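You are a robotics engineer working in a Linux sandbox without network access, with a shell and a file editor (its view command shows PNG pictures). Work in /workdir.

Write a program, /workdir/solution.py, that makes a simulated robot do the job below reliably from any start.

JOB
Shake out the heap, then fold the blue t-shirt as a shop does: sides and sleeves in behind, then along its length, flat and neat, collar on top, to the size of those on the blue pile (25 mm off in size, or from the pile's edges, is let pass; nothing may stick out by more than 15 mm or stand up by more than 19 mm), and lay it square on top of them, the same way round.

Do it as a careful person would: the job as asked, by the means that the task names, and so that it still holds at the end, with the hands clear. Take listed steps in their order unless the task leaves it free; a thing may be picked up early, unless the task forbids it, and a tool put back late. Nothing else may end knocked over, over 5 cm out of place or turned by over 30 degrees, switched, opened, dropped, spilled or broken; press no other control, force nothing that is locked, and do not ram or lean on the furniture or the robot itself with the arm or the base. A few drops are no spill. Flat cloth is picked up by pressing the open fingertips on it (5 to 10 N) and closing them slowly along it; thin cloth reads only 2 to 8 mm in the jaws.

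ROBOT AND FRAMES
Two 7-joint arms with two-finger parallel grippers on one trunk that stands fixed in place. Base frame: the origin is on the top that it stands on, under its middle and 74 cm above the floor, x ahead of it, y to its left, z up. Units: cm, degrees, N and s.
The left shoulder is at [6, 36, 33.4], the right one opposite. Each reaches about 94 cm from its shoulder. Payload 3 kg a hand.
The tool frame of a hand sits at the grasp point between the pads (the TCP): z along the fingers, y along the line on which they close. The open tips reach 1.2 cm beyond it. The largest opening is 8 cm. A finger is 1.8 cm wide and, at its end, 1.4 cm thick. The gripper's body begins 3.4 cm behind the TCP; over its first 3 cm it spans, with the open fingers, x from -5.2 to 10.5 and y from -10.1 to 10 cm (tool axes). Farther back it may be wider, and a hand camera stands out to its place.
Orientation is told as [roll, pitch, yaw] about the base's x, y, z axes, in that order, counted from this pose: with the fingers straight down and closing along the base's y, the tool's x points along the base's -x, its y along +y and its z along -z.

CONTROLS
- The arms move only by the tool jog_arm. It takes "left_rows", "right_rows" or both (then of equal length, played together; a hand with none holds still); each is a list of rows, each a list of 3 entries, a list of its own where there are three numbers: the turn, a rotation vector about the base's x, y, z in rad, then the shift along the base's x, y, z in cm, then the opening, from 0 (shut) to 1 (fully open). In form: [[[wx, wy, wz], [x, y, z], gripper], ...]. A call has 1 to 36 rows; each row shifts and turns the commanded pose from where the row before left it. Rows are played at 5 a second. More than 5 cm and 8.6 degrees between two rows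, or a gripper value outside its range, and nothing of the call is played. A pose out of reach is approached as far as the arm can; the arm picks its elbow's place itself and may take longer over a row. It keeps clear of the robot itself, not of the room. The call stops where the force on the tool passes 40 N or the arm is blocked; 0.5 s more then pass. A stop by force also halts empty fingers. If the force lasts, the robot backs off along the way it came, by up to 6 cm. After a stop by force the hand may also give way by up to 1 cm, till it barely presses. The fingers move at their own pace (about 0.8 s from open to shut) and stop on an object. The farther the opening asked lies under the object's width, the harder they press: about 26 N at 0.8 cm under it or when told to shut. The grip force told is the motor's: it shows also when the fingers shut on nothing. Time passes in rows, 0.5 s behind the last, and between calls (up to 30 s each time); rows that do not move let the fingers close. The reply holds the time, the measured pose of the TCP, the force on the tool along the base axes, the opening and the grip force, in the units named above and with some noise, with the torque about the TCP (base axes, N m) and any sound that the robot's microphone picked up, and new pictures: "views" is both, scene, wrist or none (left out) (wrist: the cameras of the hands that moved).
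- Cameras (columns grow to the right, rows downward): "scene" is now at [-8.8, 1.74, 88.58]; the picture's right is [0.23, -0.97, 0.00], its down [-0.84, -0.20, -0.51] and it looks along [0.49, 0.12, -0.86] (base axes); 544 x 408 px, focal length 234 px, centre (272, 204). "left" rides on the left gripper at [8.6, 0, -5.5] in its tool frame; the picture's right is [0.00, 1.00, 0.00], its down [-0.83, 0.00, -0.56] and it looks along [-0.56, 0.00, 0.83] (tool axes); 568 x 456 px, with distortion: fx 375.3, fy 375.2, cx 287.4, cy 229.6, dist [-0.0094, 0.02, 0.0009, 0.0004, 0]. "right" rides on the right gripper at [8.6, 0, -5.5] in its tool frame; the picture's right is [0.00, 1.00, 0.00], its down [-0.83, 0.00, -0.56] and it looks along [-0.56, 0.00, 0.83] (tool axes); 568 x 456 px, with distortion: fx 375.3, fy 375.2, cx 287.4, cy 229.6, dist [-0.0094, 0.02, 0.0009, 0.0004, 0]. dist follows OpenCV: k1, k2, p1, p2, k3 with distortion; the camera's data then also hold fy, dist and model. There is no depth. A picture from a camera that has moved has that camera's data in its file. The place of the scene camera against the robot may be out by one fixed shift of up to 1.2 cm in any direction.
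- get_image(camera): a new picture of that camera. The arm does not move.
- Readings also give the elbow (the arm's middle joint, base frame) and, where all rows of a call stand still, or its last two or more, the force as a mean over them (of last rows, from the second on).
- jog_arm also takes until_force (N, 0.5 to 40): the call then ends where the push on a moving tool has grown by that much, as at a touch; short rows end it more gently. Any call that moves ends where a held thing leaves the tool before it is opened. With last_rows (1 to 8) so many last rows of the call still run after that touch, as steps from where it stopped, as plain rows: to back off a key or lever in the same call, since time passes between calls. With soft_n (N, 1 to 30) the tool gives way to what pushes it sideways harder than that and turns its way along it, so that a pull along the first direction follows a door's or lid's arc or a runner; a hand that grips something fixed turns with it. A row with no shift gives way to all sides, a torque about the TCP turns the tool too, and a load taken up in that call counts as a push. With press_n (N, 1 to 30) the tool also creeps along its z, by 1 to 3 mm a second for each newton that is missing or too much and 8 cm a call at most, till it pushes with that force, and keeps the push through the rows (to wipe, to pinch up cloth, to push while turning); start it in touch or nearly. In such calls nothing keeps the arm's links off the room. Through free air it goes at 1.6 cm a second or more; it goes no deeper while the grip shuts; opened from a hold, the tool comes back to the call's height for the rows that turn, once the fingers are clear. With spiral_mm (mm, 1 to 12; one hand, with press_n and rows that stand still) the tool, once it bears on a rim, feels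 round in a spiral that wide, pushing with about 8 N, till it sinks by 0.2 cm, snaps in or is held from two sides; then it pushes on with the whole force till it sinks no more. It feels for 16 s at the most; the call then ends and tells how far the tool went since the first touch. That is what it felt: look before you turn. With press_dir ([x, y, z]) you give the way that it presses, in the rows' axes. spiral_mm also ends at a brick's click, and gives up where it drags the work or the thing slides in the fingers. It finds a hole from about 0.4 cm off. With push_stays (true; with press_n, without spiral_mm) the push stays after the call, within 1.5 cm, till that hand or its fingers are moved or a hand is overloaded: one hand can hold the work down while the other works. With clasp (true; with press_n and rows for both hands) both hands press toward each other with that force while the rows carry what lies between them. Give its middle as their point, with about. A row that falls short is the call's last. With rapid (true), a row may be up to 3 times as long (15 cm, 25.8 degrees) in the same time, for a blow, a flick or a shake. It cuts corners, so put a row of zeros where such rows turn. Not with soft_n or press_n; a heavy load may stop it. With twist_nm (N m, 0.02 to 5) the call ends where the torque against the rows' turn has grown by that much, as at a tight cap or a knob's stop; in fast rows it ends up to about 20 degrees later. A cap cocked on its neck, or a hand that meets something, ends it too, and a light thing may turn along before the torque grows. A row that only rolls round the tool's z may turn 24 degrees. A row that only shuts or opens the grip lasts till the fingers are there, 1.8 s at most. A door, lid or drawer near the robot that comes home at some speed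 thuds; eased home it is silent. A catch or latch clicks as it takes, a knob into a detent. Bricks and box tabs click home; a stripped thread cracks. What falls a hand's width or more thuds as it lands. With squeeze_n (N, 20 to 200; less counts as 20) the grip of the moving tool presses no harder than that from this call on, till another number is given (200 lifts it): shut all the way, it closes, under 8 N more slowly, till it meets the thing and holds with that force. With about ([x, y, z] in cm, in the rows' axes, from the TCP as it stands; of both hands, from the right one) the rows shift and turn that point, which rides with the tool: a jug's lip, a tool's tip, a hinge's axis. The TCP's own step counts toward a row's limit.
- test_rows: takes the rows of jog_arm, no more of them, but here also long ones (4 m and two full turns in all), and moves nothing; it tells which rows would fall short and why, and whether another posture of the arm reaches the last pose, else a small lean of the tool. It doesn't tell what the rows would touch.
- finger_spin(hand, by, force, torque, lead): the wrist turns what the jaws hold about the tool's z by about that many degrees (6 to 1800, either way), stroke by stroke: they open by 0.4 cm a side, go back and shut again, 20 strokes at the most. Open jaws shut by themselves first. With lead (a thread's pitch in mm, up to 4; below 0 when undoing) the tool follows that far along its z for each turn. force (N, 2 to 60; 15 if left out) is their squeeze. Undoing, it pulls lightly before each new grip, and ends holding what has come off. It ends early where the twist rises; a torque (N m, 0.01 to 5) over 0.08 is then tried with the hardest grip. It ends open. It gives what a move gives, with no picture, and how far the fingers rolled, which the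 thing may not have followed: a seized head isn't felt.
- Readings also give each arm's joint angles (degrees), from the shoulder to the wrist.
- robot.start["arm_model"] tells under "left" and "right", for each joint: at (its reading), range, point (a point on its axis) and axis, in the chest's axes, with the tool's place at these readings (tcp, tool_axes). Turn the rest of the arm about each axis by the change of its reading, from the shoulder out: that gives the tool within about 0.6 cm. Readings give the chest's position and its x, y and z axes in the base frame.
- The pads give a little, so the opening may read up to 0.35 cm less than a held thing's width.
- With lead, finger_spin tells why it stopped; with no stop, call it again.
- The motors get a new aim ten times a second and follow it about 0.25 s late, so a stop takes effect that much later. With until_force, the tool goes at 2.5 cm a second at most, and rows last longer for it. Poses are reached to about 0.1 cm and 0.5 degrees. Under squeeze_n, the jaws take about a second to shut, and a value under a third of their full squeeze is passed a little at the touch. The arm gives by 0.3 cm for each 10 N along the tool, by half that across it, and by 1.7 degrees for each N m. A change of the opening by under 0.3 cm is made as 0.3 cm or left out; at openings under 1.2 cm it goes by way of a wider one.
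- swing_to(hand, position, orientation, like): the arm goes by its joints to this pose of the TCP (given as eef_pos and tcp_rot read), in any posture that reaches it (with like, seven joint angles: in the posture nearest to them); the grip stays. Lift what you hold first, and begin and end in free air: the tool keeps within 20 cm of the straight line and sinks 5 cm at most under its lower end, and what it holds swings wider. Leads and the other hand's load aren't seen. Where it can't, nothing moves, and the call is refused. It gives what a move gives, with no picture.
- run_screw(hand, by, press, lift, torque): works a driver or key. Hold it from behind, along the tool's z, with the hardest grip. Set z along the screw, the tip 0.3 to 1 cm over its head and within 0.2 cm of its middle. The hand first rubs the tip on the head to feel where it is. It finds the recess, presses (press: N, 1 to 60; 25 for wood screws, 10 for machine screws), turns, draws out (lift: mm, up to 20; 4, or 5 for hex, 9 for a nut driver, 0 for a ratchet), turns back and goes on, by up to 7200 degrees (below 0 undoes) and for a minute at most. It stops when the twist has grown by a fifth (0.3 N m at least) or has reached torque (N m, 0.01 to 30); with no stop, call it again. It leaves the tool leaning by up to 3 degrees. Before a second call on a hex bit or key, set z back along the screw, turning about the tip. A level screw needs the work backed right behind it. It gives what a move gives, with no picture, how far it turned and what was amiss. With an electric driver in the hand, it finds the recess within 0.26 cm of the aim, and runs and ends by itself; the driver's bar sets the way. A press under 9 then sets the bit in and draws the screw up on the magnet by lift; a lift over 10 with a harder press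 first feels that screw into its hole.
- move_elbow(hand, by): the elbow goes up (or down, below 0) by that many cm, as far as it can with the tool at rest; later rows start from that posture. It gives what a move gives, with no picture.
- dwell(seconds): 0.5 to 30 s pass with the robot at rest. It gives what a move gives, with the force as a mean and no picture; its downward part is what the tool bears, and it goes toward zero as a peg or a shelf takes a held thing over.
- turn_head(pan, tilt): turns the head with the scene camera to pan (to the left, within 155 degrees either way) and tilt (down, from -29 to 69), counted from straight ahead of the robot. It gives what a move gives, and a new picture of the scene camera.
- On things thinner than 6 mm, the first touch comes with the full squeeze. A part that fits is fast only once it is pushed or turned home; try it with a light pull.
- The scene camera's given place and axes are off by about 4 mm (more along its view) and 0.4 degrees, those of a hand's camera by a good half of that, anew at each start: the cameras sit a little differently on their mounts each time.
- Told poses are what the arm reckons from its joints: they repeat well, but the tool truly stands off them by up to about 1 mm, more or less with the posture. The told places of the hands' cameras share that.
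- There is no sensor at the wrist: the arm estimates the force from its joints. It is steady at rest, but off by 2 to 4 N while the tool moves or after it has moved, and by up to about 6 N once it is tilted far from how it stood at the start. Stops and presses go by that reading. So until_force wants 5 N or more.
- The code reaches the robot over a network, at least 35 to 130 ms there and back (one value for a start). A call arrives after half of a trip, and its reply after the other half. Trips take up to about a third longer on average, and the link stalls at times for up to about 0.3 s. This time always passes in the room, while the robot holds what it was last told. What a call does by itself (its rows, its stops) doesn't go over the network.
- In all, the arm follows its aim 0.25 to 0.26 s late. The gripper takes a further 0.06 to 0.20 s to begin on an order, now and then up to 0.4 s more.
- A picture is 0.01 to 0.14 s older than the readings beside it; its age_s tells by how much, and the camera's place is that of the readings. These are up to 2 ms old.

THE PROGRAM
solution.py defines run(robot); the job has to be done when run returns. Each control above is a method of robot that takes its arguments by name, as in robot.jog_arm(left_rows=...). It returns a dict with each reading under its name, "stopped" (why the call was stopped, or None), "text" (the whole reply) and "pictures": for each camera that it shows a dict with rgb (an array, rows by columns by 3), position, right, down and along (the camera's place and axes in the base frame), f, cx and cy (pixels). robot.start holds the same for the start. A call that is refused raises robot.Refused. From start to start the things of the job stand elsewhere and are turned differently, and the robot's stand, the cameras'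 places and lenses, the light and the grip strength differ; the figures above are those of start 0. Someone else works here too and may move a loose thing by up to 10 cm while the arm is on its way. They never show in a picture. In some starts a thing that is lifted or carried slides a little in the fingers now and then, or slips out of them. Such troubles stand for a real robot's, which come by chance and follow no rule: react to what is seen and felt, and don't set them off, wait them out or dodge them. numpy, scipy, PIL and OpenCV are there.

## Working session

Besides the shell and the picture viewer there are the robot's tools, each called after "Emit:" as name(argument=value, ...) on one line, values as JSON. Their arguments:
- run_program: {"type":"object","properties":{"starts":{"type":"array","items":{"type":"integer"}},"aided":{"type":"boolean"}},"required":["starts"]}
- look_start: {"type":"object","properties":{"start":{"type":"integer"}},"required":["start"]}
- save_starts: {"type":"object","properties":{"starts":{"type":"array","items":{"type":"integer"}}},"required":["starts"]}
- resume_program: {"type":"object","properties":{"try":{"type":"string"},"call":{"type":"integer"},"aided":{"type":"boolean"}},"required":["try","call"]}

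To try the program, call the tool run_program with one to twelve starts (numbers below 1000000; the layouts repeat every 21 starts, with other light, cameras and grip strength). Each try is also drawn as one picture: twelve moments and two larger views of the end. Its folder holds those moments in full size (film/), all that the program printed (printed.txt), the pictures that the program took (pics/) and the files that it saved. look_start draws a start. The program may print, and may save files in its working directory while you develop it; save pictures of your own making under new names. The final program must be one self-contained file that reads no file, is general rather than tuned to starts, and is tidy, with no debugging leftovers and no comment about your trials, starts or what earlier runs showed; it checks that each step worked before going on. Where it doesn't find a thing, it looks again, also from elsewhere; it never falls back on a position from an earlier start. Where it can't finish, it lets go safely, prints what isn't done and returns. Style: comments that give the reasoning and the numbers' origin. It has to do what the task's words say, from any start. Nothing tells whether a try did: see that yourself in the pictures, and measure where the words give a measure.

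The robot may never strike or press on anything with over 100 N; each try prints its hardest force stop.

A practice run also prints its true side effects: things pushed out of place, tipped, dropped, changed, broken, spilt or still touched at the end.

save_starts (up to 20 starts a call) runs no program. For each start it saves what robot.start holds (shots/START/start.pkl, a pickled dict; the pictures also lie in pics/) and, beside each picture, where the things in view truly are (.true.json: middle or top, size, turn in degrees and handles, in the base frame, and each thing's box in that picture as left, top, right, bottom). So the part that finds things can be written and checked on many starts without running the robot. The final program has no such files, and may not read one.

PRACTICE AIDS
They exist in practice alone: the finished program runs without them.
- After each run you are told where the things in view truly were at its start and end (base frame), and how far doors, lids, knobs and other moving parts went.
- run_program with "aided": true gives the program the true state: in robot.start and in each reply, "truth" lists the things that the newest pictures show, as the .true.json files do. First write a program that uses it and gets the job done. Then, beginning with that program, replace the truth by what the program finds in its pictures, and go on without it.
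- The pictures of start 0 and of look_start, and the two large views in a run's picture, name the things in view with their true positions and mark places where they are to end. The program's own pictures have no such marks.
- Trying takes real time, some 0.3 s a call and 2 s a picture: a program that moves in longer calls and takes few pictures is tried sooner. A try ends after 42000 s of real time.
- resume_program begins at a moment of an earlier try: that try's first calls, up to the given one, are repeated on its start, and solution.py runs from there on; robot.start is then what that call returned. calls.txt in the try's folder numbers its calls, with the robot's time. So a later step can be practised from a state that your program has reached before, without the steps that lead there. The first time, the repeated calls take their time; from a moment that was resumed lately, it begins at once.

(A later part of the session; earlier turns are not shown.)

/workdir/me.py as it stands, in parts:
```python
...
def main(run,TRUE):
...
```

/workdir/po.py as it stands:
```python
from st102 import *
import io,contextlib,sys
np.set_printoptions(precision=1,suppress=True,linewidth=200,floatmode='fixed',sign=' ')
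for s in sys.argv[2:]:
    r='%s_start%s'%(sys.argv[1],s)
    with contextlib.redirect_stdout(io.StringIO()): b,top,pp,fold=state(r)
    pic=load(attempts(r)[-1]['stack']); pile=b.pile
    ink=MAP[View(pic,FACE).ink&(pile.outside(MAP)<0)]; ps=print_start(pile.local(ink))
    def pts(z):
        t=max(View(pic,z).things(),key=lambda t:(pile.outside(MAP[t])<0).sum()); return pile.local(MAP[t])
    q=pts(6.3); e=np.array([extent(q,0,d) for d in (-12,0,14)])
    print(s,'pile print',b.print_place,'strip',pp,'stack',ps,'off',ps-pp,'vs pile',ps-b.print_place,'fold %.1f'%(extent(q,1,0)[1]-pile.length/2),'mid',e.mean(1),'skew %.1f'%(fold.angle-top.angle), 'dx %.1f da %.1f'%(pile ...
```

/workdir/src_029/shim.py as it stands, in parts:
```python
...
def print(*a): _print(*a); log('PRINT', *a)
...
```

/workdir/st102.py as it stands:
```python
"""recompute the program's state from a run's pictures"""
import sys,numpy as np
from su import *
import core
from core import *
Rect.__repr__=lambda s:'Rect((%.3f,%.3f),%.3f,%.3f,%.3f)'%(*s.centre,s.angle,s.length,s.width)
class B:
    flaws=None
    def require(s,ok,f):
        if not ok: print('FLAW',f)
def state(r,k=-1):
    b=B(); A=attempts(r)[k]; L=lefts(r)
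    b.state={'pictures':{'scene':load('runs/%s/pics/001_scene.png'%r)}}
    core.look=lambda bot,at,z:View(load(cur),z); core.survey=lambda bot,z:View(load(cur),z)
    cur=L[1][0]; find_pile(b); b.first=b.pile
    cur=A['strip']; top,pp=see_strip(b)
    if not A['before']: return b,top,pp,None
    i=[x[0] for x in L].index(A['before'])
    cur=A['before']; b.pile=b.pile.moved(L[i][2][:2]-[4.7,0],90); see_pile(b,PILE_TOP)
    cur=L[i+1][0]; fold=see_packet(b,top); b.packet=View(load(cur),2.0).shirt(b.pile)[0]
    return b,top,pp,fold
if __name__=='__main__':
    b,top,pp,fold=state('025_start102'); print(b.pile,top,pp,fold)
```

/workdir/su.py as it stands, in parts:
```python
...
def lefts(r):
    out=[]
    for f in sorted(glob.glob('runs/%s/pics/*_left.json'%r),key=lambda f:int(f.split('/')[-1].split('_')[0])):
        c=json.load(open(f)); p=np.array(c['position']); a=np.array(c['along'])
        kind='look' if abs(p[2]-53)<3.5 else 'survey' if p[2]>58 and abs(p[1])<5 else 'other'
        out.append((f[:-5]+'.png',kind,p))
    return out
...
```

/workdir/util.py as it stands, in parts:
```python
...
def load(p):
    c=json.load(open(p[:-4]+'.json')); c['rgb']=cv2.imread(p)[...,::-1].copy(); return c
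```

```bash
cd /workdir; cat > me29.py <<'E'
from me import *
T={112:(34.4,57.5,92),113:(32.5,59.4,103),114:(33.6,62.1,99),115:(33.2,49.8,87),116:(33.1,63.4,82),117:(32.1,62.8,95),118:(32.6,60.0,84),119:(35.8,51.1,88),120:(33.3,57.5,101),121:(34.3,62.6,94),122:(32.7,59.6,86),123:(34.5,52.6,88)}
if __name__=='__main__': main('029',T)
E
python3 me29.py; python3 - <<'E'
import glob,json,cv2,numpy as np
ims=[]
for s in range(112,124):
    F=[f for f in sorted(glob.glob('runs/029_start%d/pics/*_left.json'%s)) if json.load(open(f))['position'][2]<12]
    im=np.ascontiguousarray(cv2.imread(F[-1][:-5]+'.png')[::-1,::-1][100:310]); cv2.putText(im,str(s),(5,200),0,.7,(0,0,255),2); ims.append(im)
cv2.imwrite('/tmp/m2.png',np.vstack([np.hstack(ims[i:i+3]) for i in range(0,12,3)]))
E
```

```text
112 right [-15.1 -14.5 -13.7 -13.8] left [14.9 14.7 14.4 14.3] w [30.0 29.3 28.0 28.0] fold [17.0 17.4 17.2] tips -19.4 len 36.9
113 right [-14.4 -14.2 -13.8 -13.8] left [12.6 12.7 12.8 13.0] w [27.0 26.9 26.6 26.7] fold [17.3 15.5 17.5] tips -16.8 len 34.4
114 right [-13.5 -13.6 -13.4 -13.5] left [13.5 13.8 13.4 12.8] w [27.0 27.4 26.8 26.3] fold [18.8 19.0 19.1] tips -16.7 len 35.9
115 right [-12.9 -13.2 -12.9 -13.1] left [13.6 13.4 13.2 13.0] w [26.6 26.6 26.0 26.1] fold [17.9 18.3 18.3] tips -17.3 len 35.8
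116 right [-16.0 -15.7 -14.3 -13.7] left [13.4 13.2 12.8 13.2] w [29.3 28.9 27.2 26.9] fold [18.7 18.7 18.0] tips -18.2 len 36.9
117 right [-15.6 -15.0 -13.4 -13.4] left [13.3 13.3 12.9 13.1] w [28.9 28.4 26.4 26.4] fold [18.4 18.3 18.1] tips -17.3 len 35.9
118 right [-14.9 -14.8 -13.7 -13.9] left [13.3 13.2 12.8 13.0] w [28.2 28.0 26.5 27.0] fold [18.6 19.1 18.8] tips -16.5 len 35.5
119 right [-14.8 -14.8 -13.7 -13.6] left [13.8 13.7 13.3 12.6] w [28.5 28.6 27.0 26.3] fold [17.1 17.2 17.1] tips -16.7 len 34.2
120 right [-13.0 -13.1 -13.0 -13.5] left [14.3 14.5 14.0 13.4] w [27.3 27.6 27.0 26.9] fold [17.8 18.5 18.9] tips -18.5 len 37.4
121 right [-14.8 -14.5 -13.7 -13.9] left [13.8 13.9 13.9 13.2] w [28.6 28.4 27.6 27.1] fold [18.3 18.5 18.2] tips -17.8 len 36.3
122 right [-15.0 -15.1 -14.1 -13.4] left [12.9 13.0 12.7 12.7] w [27.8 28.1 26.9 26.1] fold [19.1 18.9 18.1] tips -17.2 len 36.3
123 right [-15.5 -15.3 -14.5 -13.9] left [13.3 13.2 13.1 12.9] w [28.8 28.6 27.6 26.8] fold [18.6 19.0 18.4] tips -17.2 len 36.3
```

View /tmp/m.png

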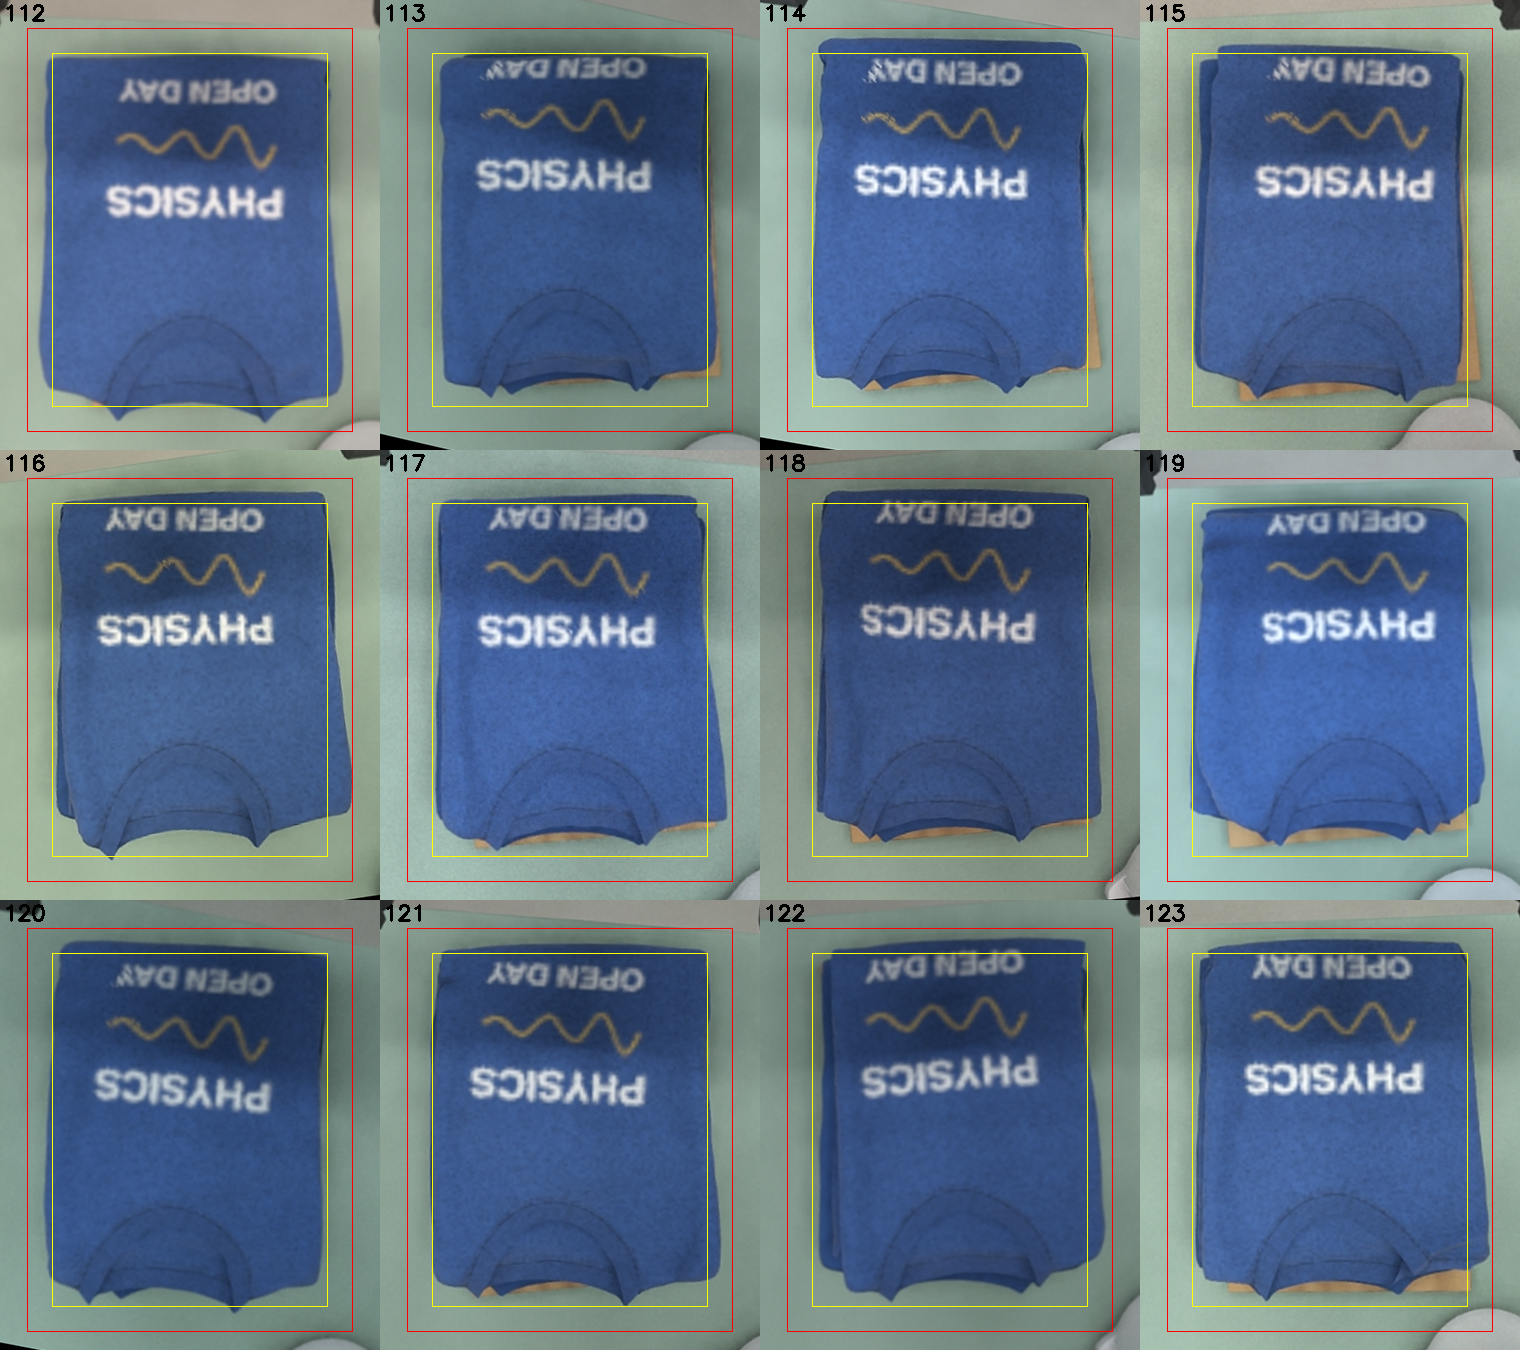

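View /tmp/m2.png

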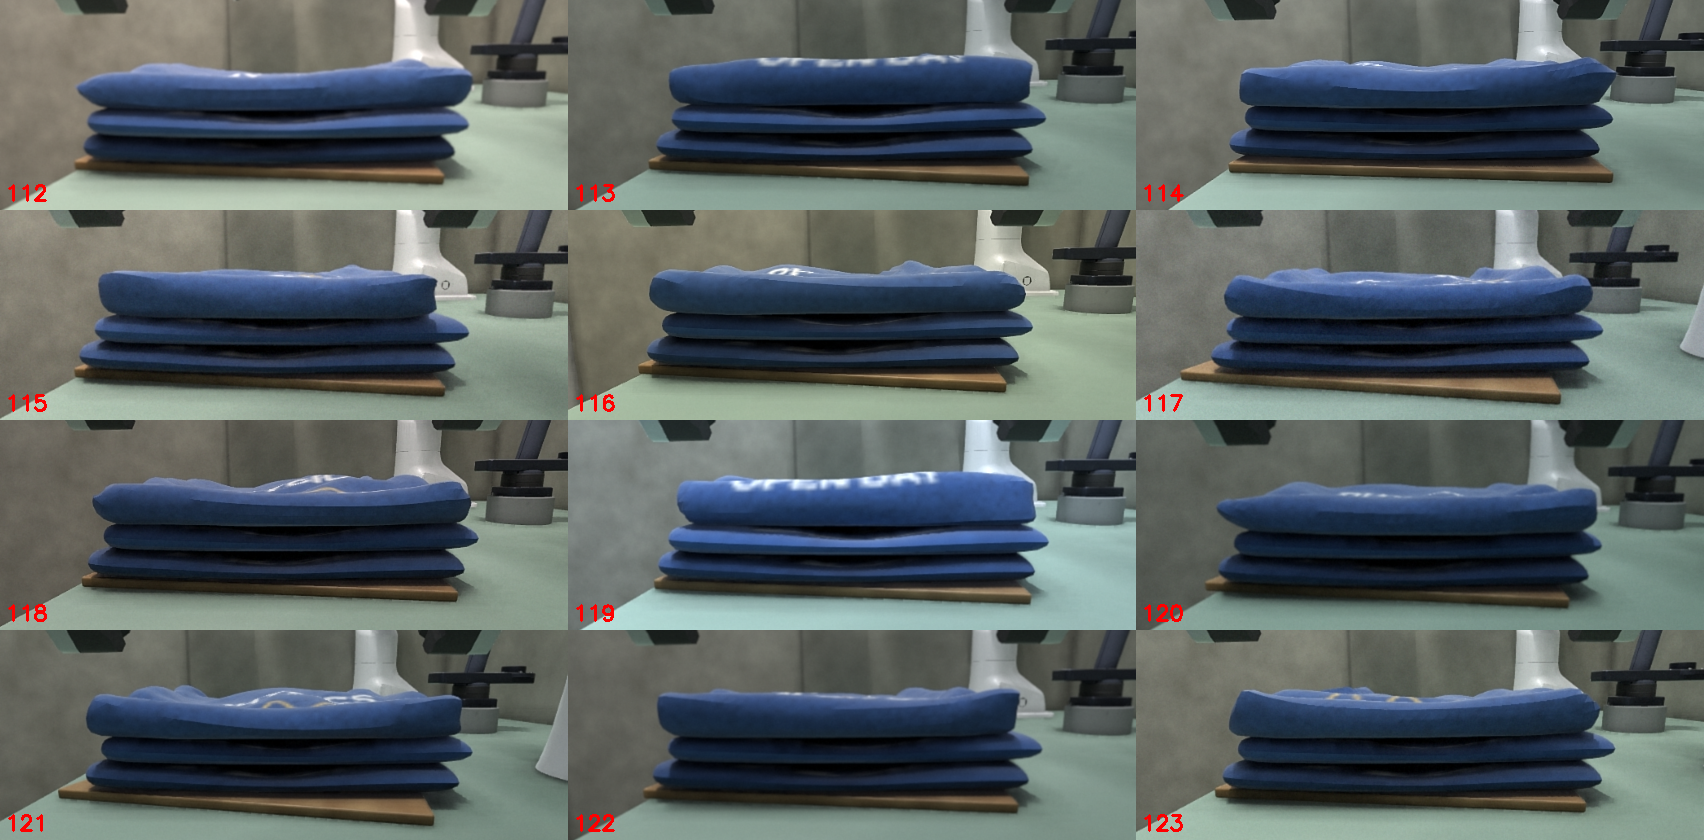

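```bash
cd /workdir; sed -i "s/kind='look' if abs(p\[2\]-53)<3.5/kind='low' if p[2]<12 else 'look' if abs(p[2]-53)<3.5/; s/        out.append((f\[:-5\]+'.png',kind,p))/        if kind!='low': out.append((f[:-5]+'.png',kind,p))/" su.py; python3 po.py 029 $(seq 112 123); python3 su.py 029 113 115 116 117 118
```

```text
112 pile print [ 1.7 -0.1] strip [ 2.4 -0.8] stack [ 1.8 -0.8] off [-0.6  0.0] vs pile [ 0.1 -0.7] fold 0.3 mid [-0.0  0.1 -0.2] skew -2.8 dx 1.1 da 2.3
113 pile print [ 1.8 -0.1] strip [ 2.4  1.1] stack [ 3.5  1.1] off [ 1.1 -0.0] vs pile [ 1.7  1.1] fold -2.9 mid [ 0.1  0.2 -0.1] skew -0.4 dx 1.7 da 1.1
114 pile print [ 1.8 -0.1] strip [ 1.7  0.7] stack [ 2.8  1.2] off [ 1.1  0.5] vs pile [ 1.0  1.3] fold 0.9 mid [ 0.3  0.4 -0.1] skew 0.0 dx -1.0 da -1.8
115 pile print [ 1.9 -0.1] strip [ 2.8 -0.7] stack [ 3.3 -1.4] off [ 0.6 -0.6] vs pile [ 1.4 -1.2] fold 0.6 mid [-0.0 -0.1 -0.3] skew 0.2 dx 0.7 da 1.4
116 pile print [ 1.6 -0.1] strip [ 2.5  1.0] stack [ 3.0  0.5] off [ 0.5 -0.5] vs pile [ 1.4  0.6] fold 0.5 mid [-1.4 -0.8 -0.1] skew -0.8 dx 3.0 da 3.1
117 pile print [ 1.4 -0.1] strip [ 2.8  0.7] stack [ 3.0  0.1] off [ 0.3 -0.6] vs pile [ 1.6  0.2] fold 0.3 mid [-1.2 -0.6 -0.4] skew -0.2 dx -4.3 da -4.2
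118 pile print [ 1.8 -0.1] strip [ 2.1  0.6] stack [ 3.5  0.6] off [ 1.4 -0.1] vs pile [ 1.7  0.6] fold 0.7 mid [-0.4 -0.2 -0.2] skew -0.7 dx 0.6 da 0.4
119 pile print [ 2.0 -0.1] strip [ 2.2 -0.9] stack [ 3.9 -1.4] off [ 1.7 -0.6] vs pile [ 1.9 -1.3] fold -2.1 mid [ 0.4  0.2 -0.2] skew -0.4 dx -0.3 da -0.2
120 pile print [ 1.9 -0.1] strip [ 2.2  0.4] stack [ 2.3  0.5] off [ 0.1  0.2] vs pile [ 0.4  0.6] fold 0.7 mid [ 0.3  0.5  0.0] skew -0.9 dx 1.4 da 1.2
121 pile print [ 1.6  0.0] strip [ 2.2  0.8] stack [ 2.5  1.2] off [ 0.3  0.4] vs pile [ 0.9  1.2] fold 0.3 mid [-0.6 -0.0 -0.1] skew 0.6 dx -5.9 da -5.5
122 pile print [ 1.7 -0.2] strip [ 2.8  1.5] stack [ 3.0  0.4] off [ 0.2 -1.1] vs pile [ 1.3  0.6] fold 0.8 mid [-1.0 -0.7 -0.2] skew 1.2 dx 2.5 da 1.7
123 pile print [ 1.9 -0.1] strip [ 2.9  0.6] stack [ 3.3  0.1] off [ 0.5 -0.5] vs pile [ 1.4  0.2] fold 0.7 mid [-1.0 -0.4 -0.0] skew 0.2 dx -2.1 da -1.5
```

View /tmp/m.png

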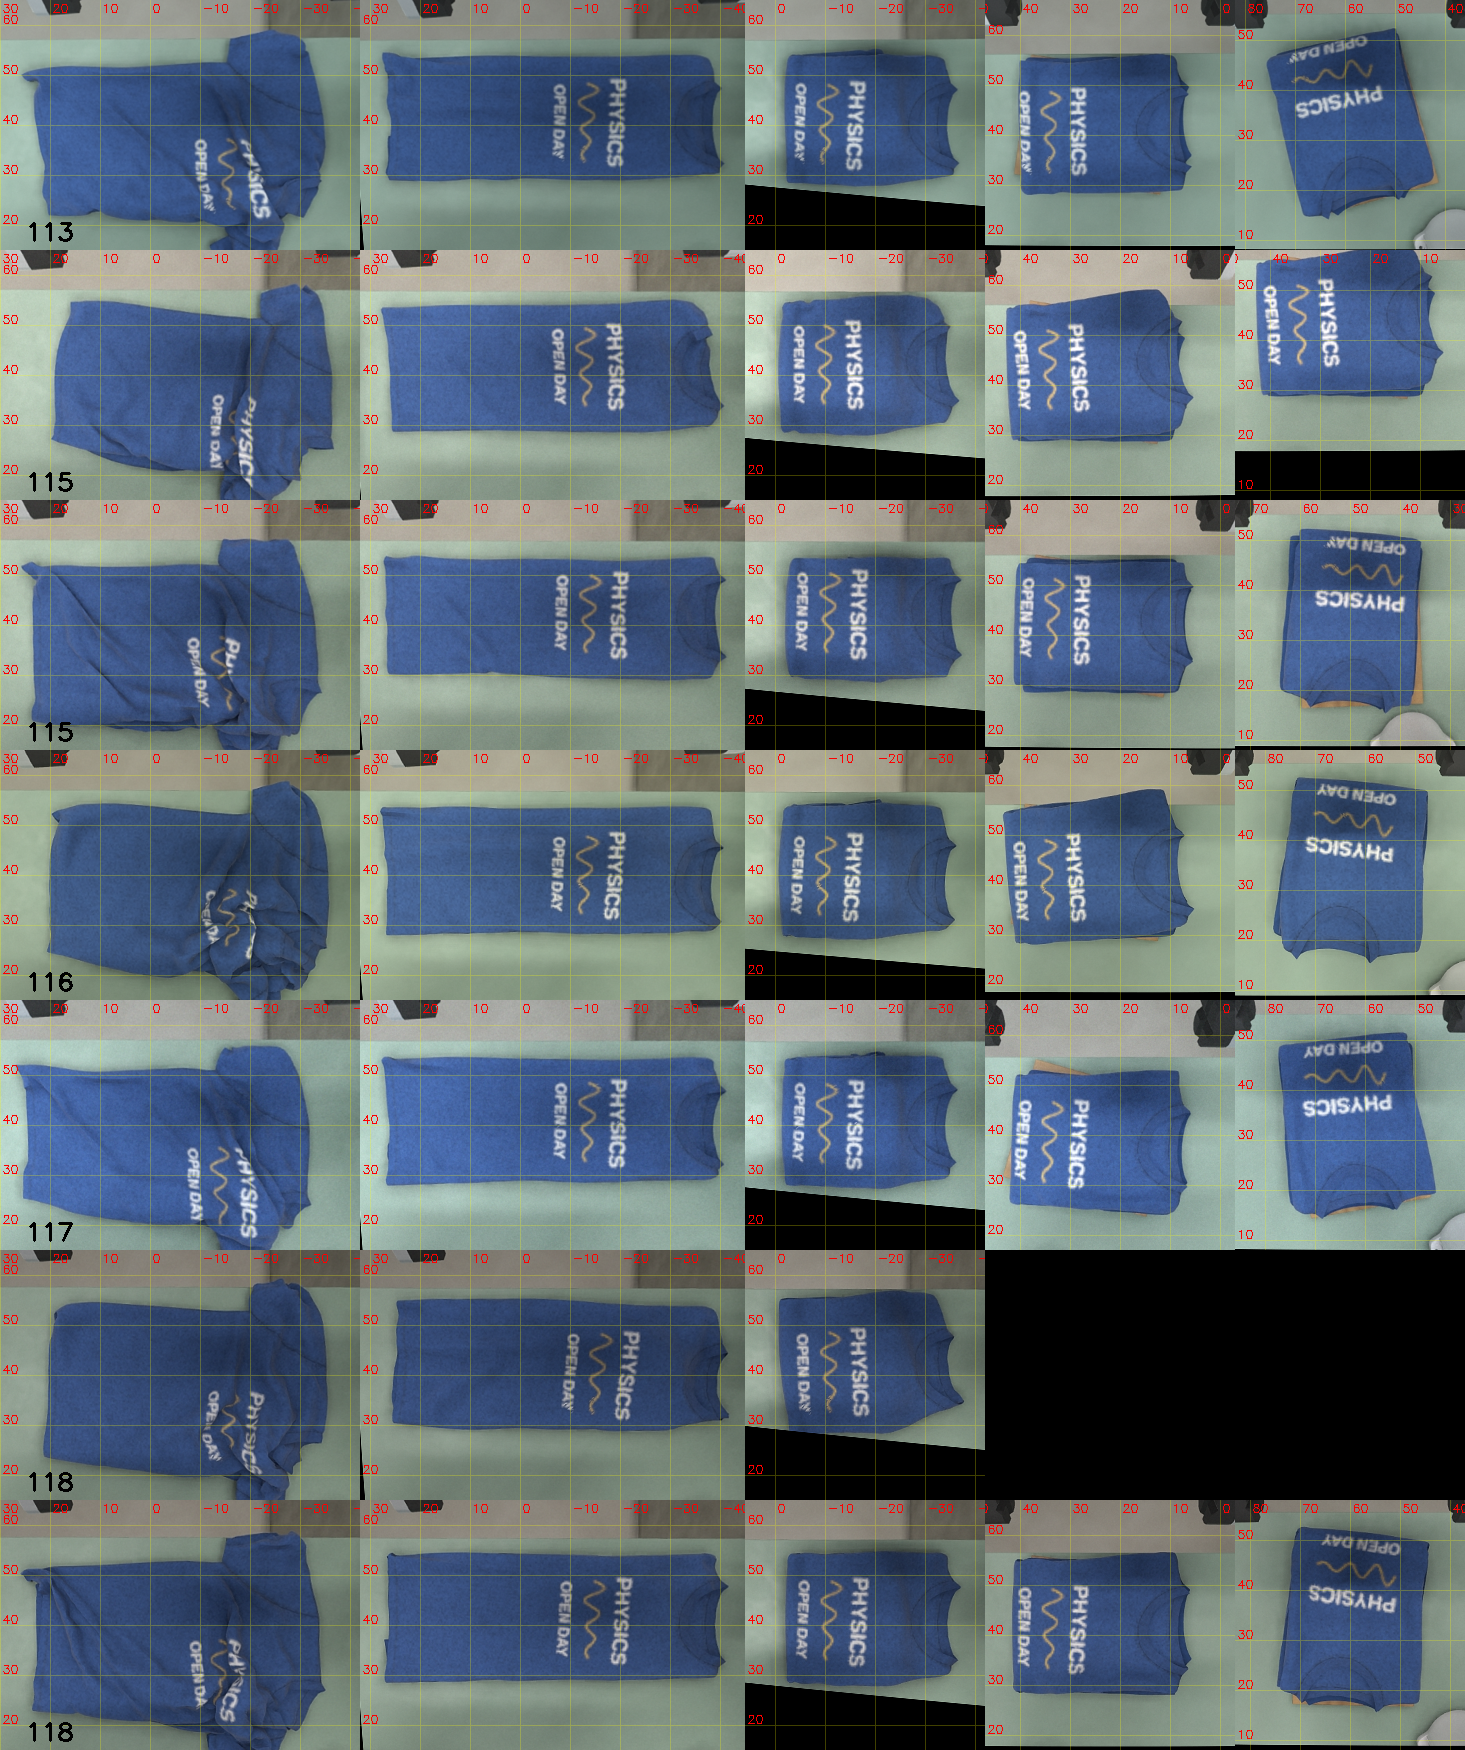

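```bash
cd /workdir; md5sum solution.py runs/029_start112/solution.py; grep -n -i "truth\|trial\|debug\|pickle\|open(\|earlier run" solution.py; python3 - <<'E'
import glob,json
for s in range(112,124):
    print(s,[c['position'] for c in (json.load(open(f)) for f in sorted(glob.glob('runs/029_start%d/pics/*_left.json'%s))) if c['position'][2]<20])
E
grep -h -v "jog_arm$\|swing_to$\|turn_head$" runs/029_start11[378]/calls.txt | head
```

```text
896cf11bda34687c35921c23f6246fb7  solution.py
896cf11bda34687c35921c23f6246fb7  runs/029_start112/solution.py
112 [[41.47, 68.32, 8.45]]
113 [[41.32, 66.69, 8.49]]
114 [[44.45, 65.7, 8.45]]
115 [[41.23, 67.61, 8.49], [41.56, 66.21, 8.49]]
116 [[39.88, 67.92, 8.36]]
117 [[41.4, 66.94, 8.43]]
118 [[41.5, 66.78, 8.48]]
119 [[42.15, 65.82, 8.44]]
120 [[41.85, 67.34, 8.57]]
121 [[41.92, 67.29, 8.41]]
122 [[41.6, 66.52, 8.53]]
123 [[41.31, 67.93, 8.43]]
```

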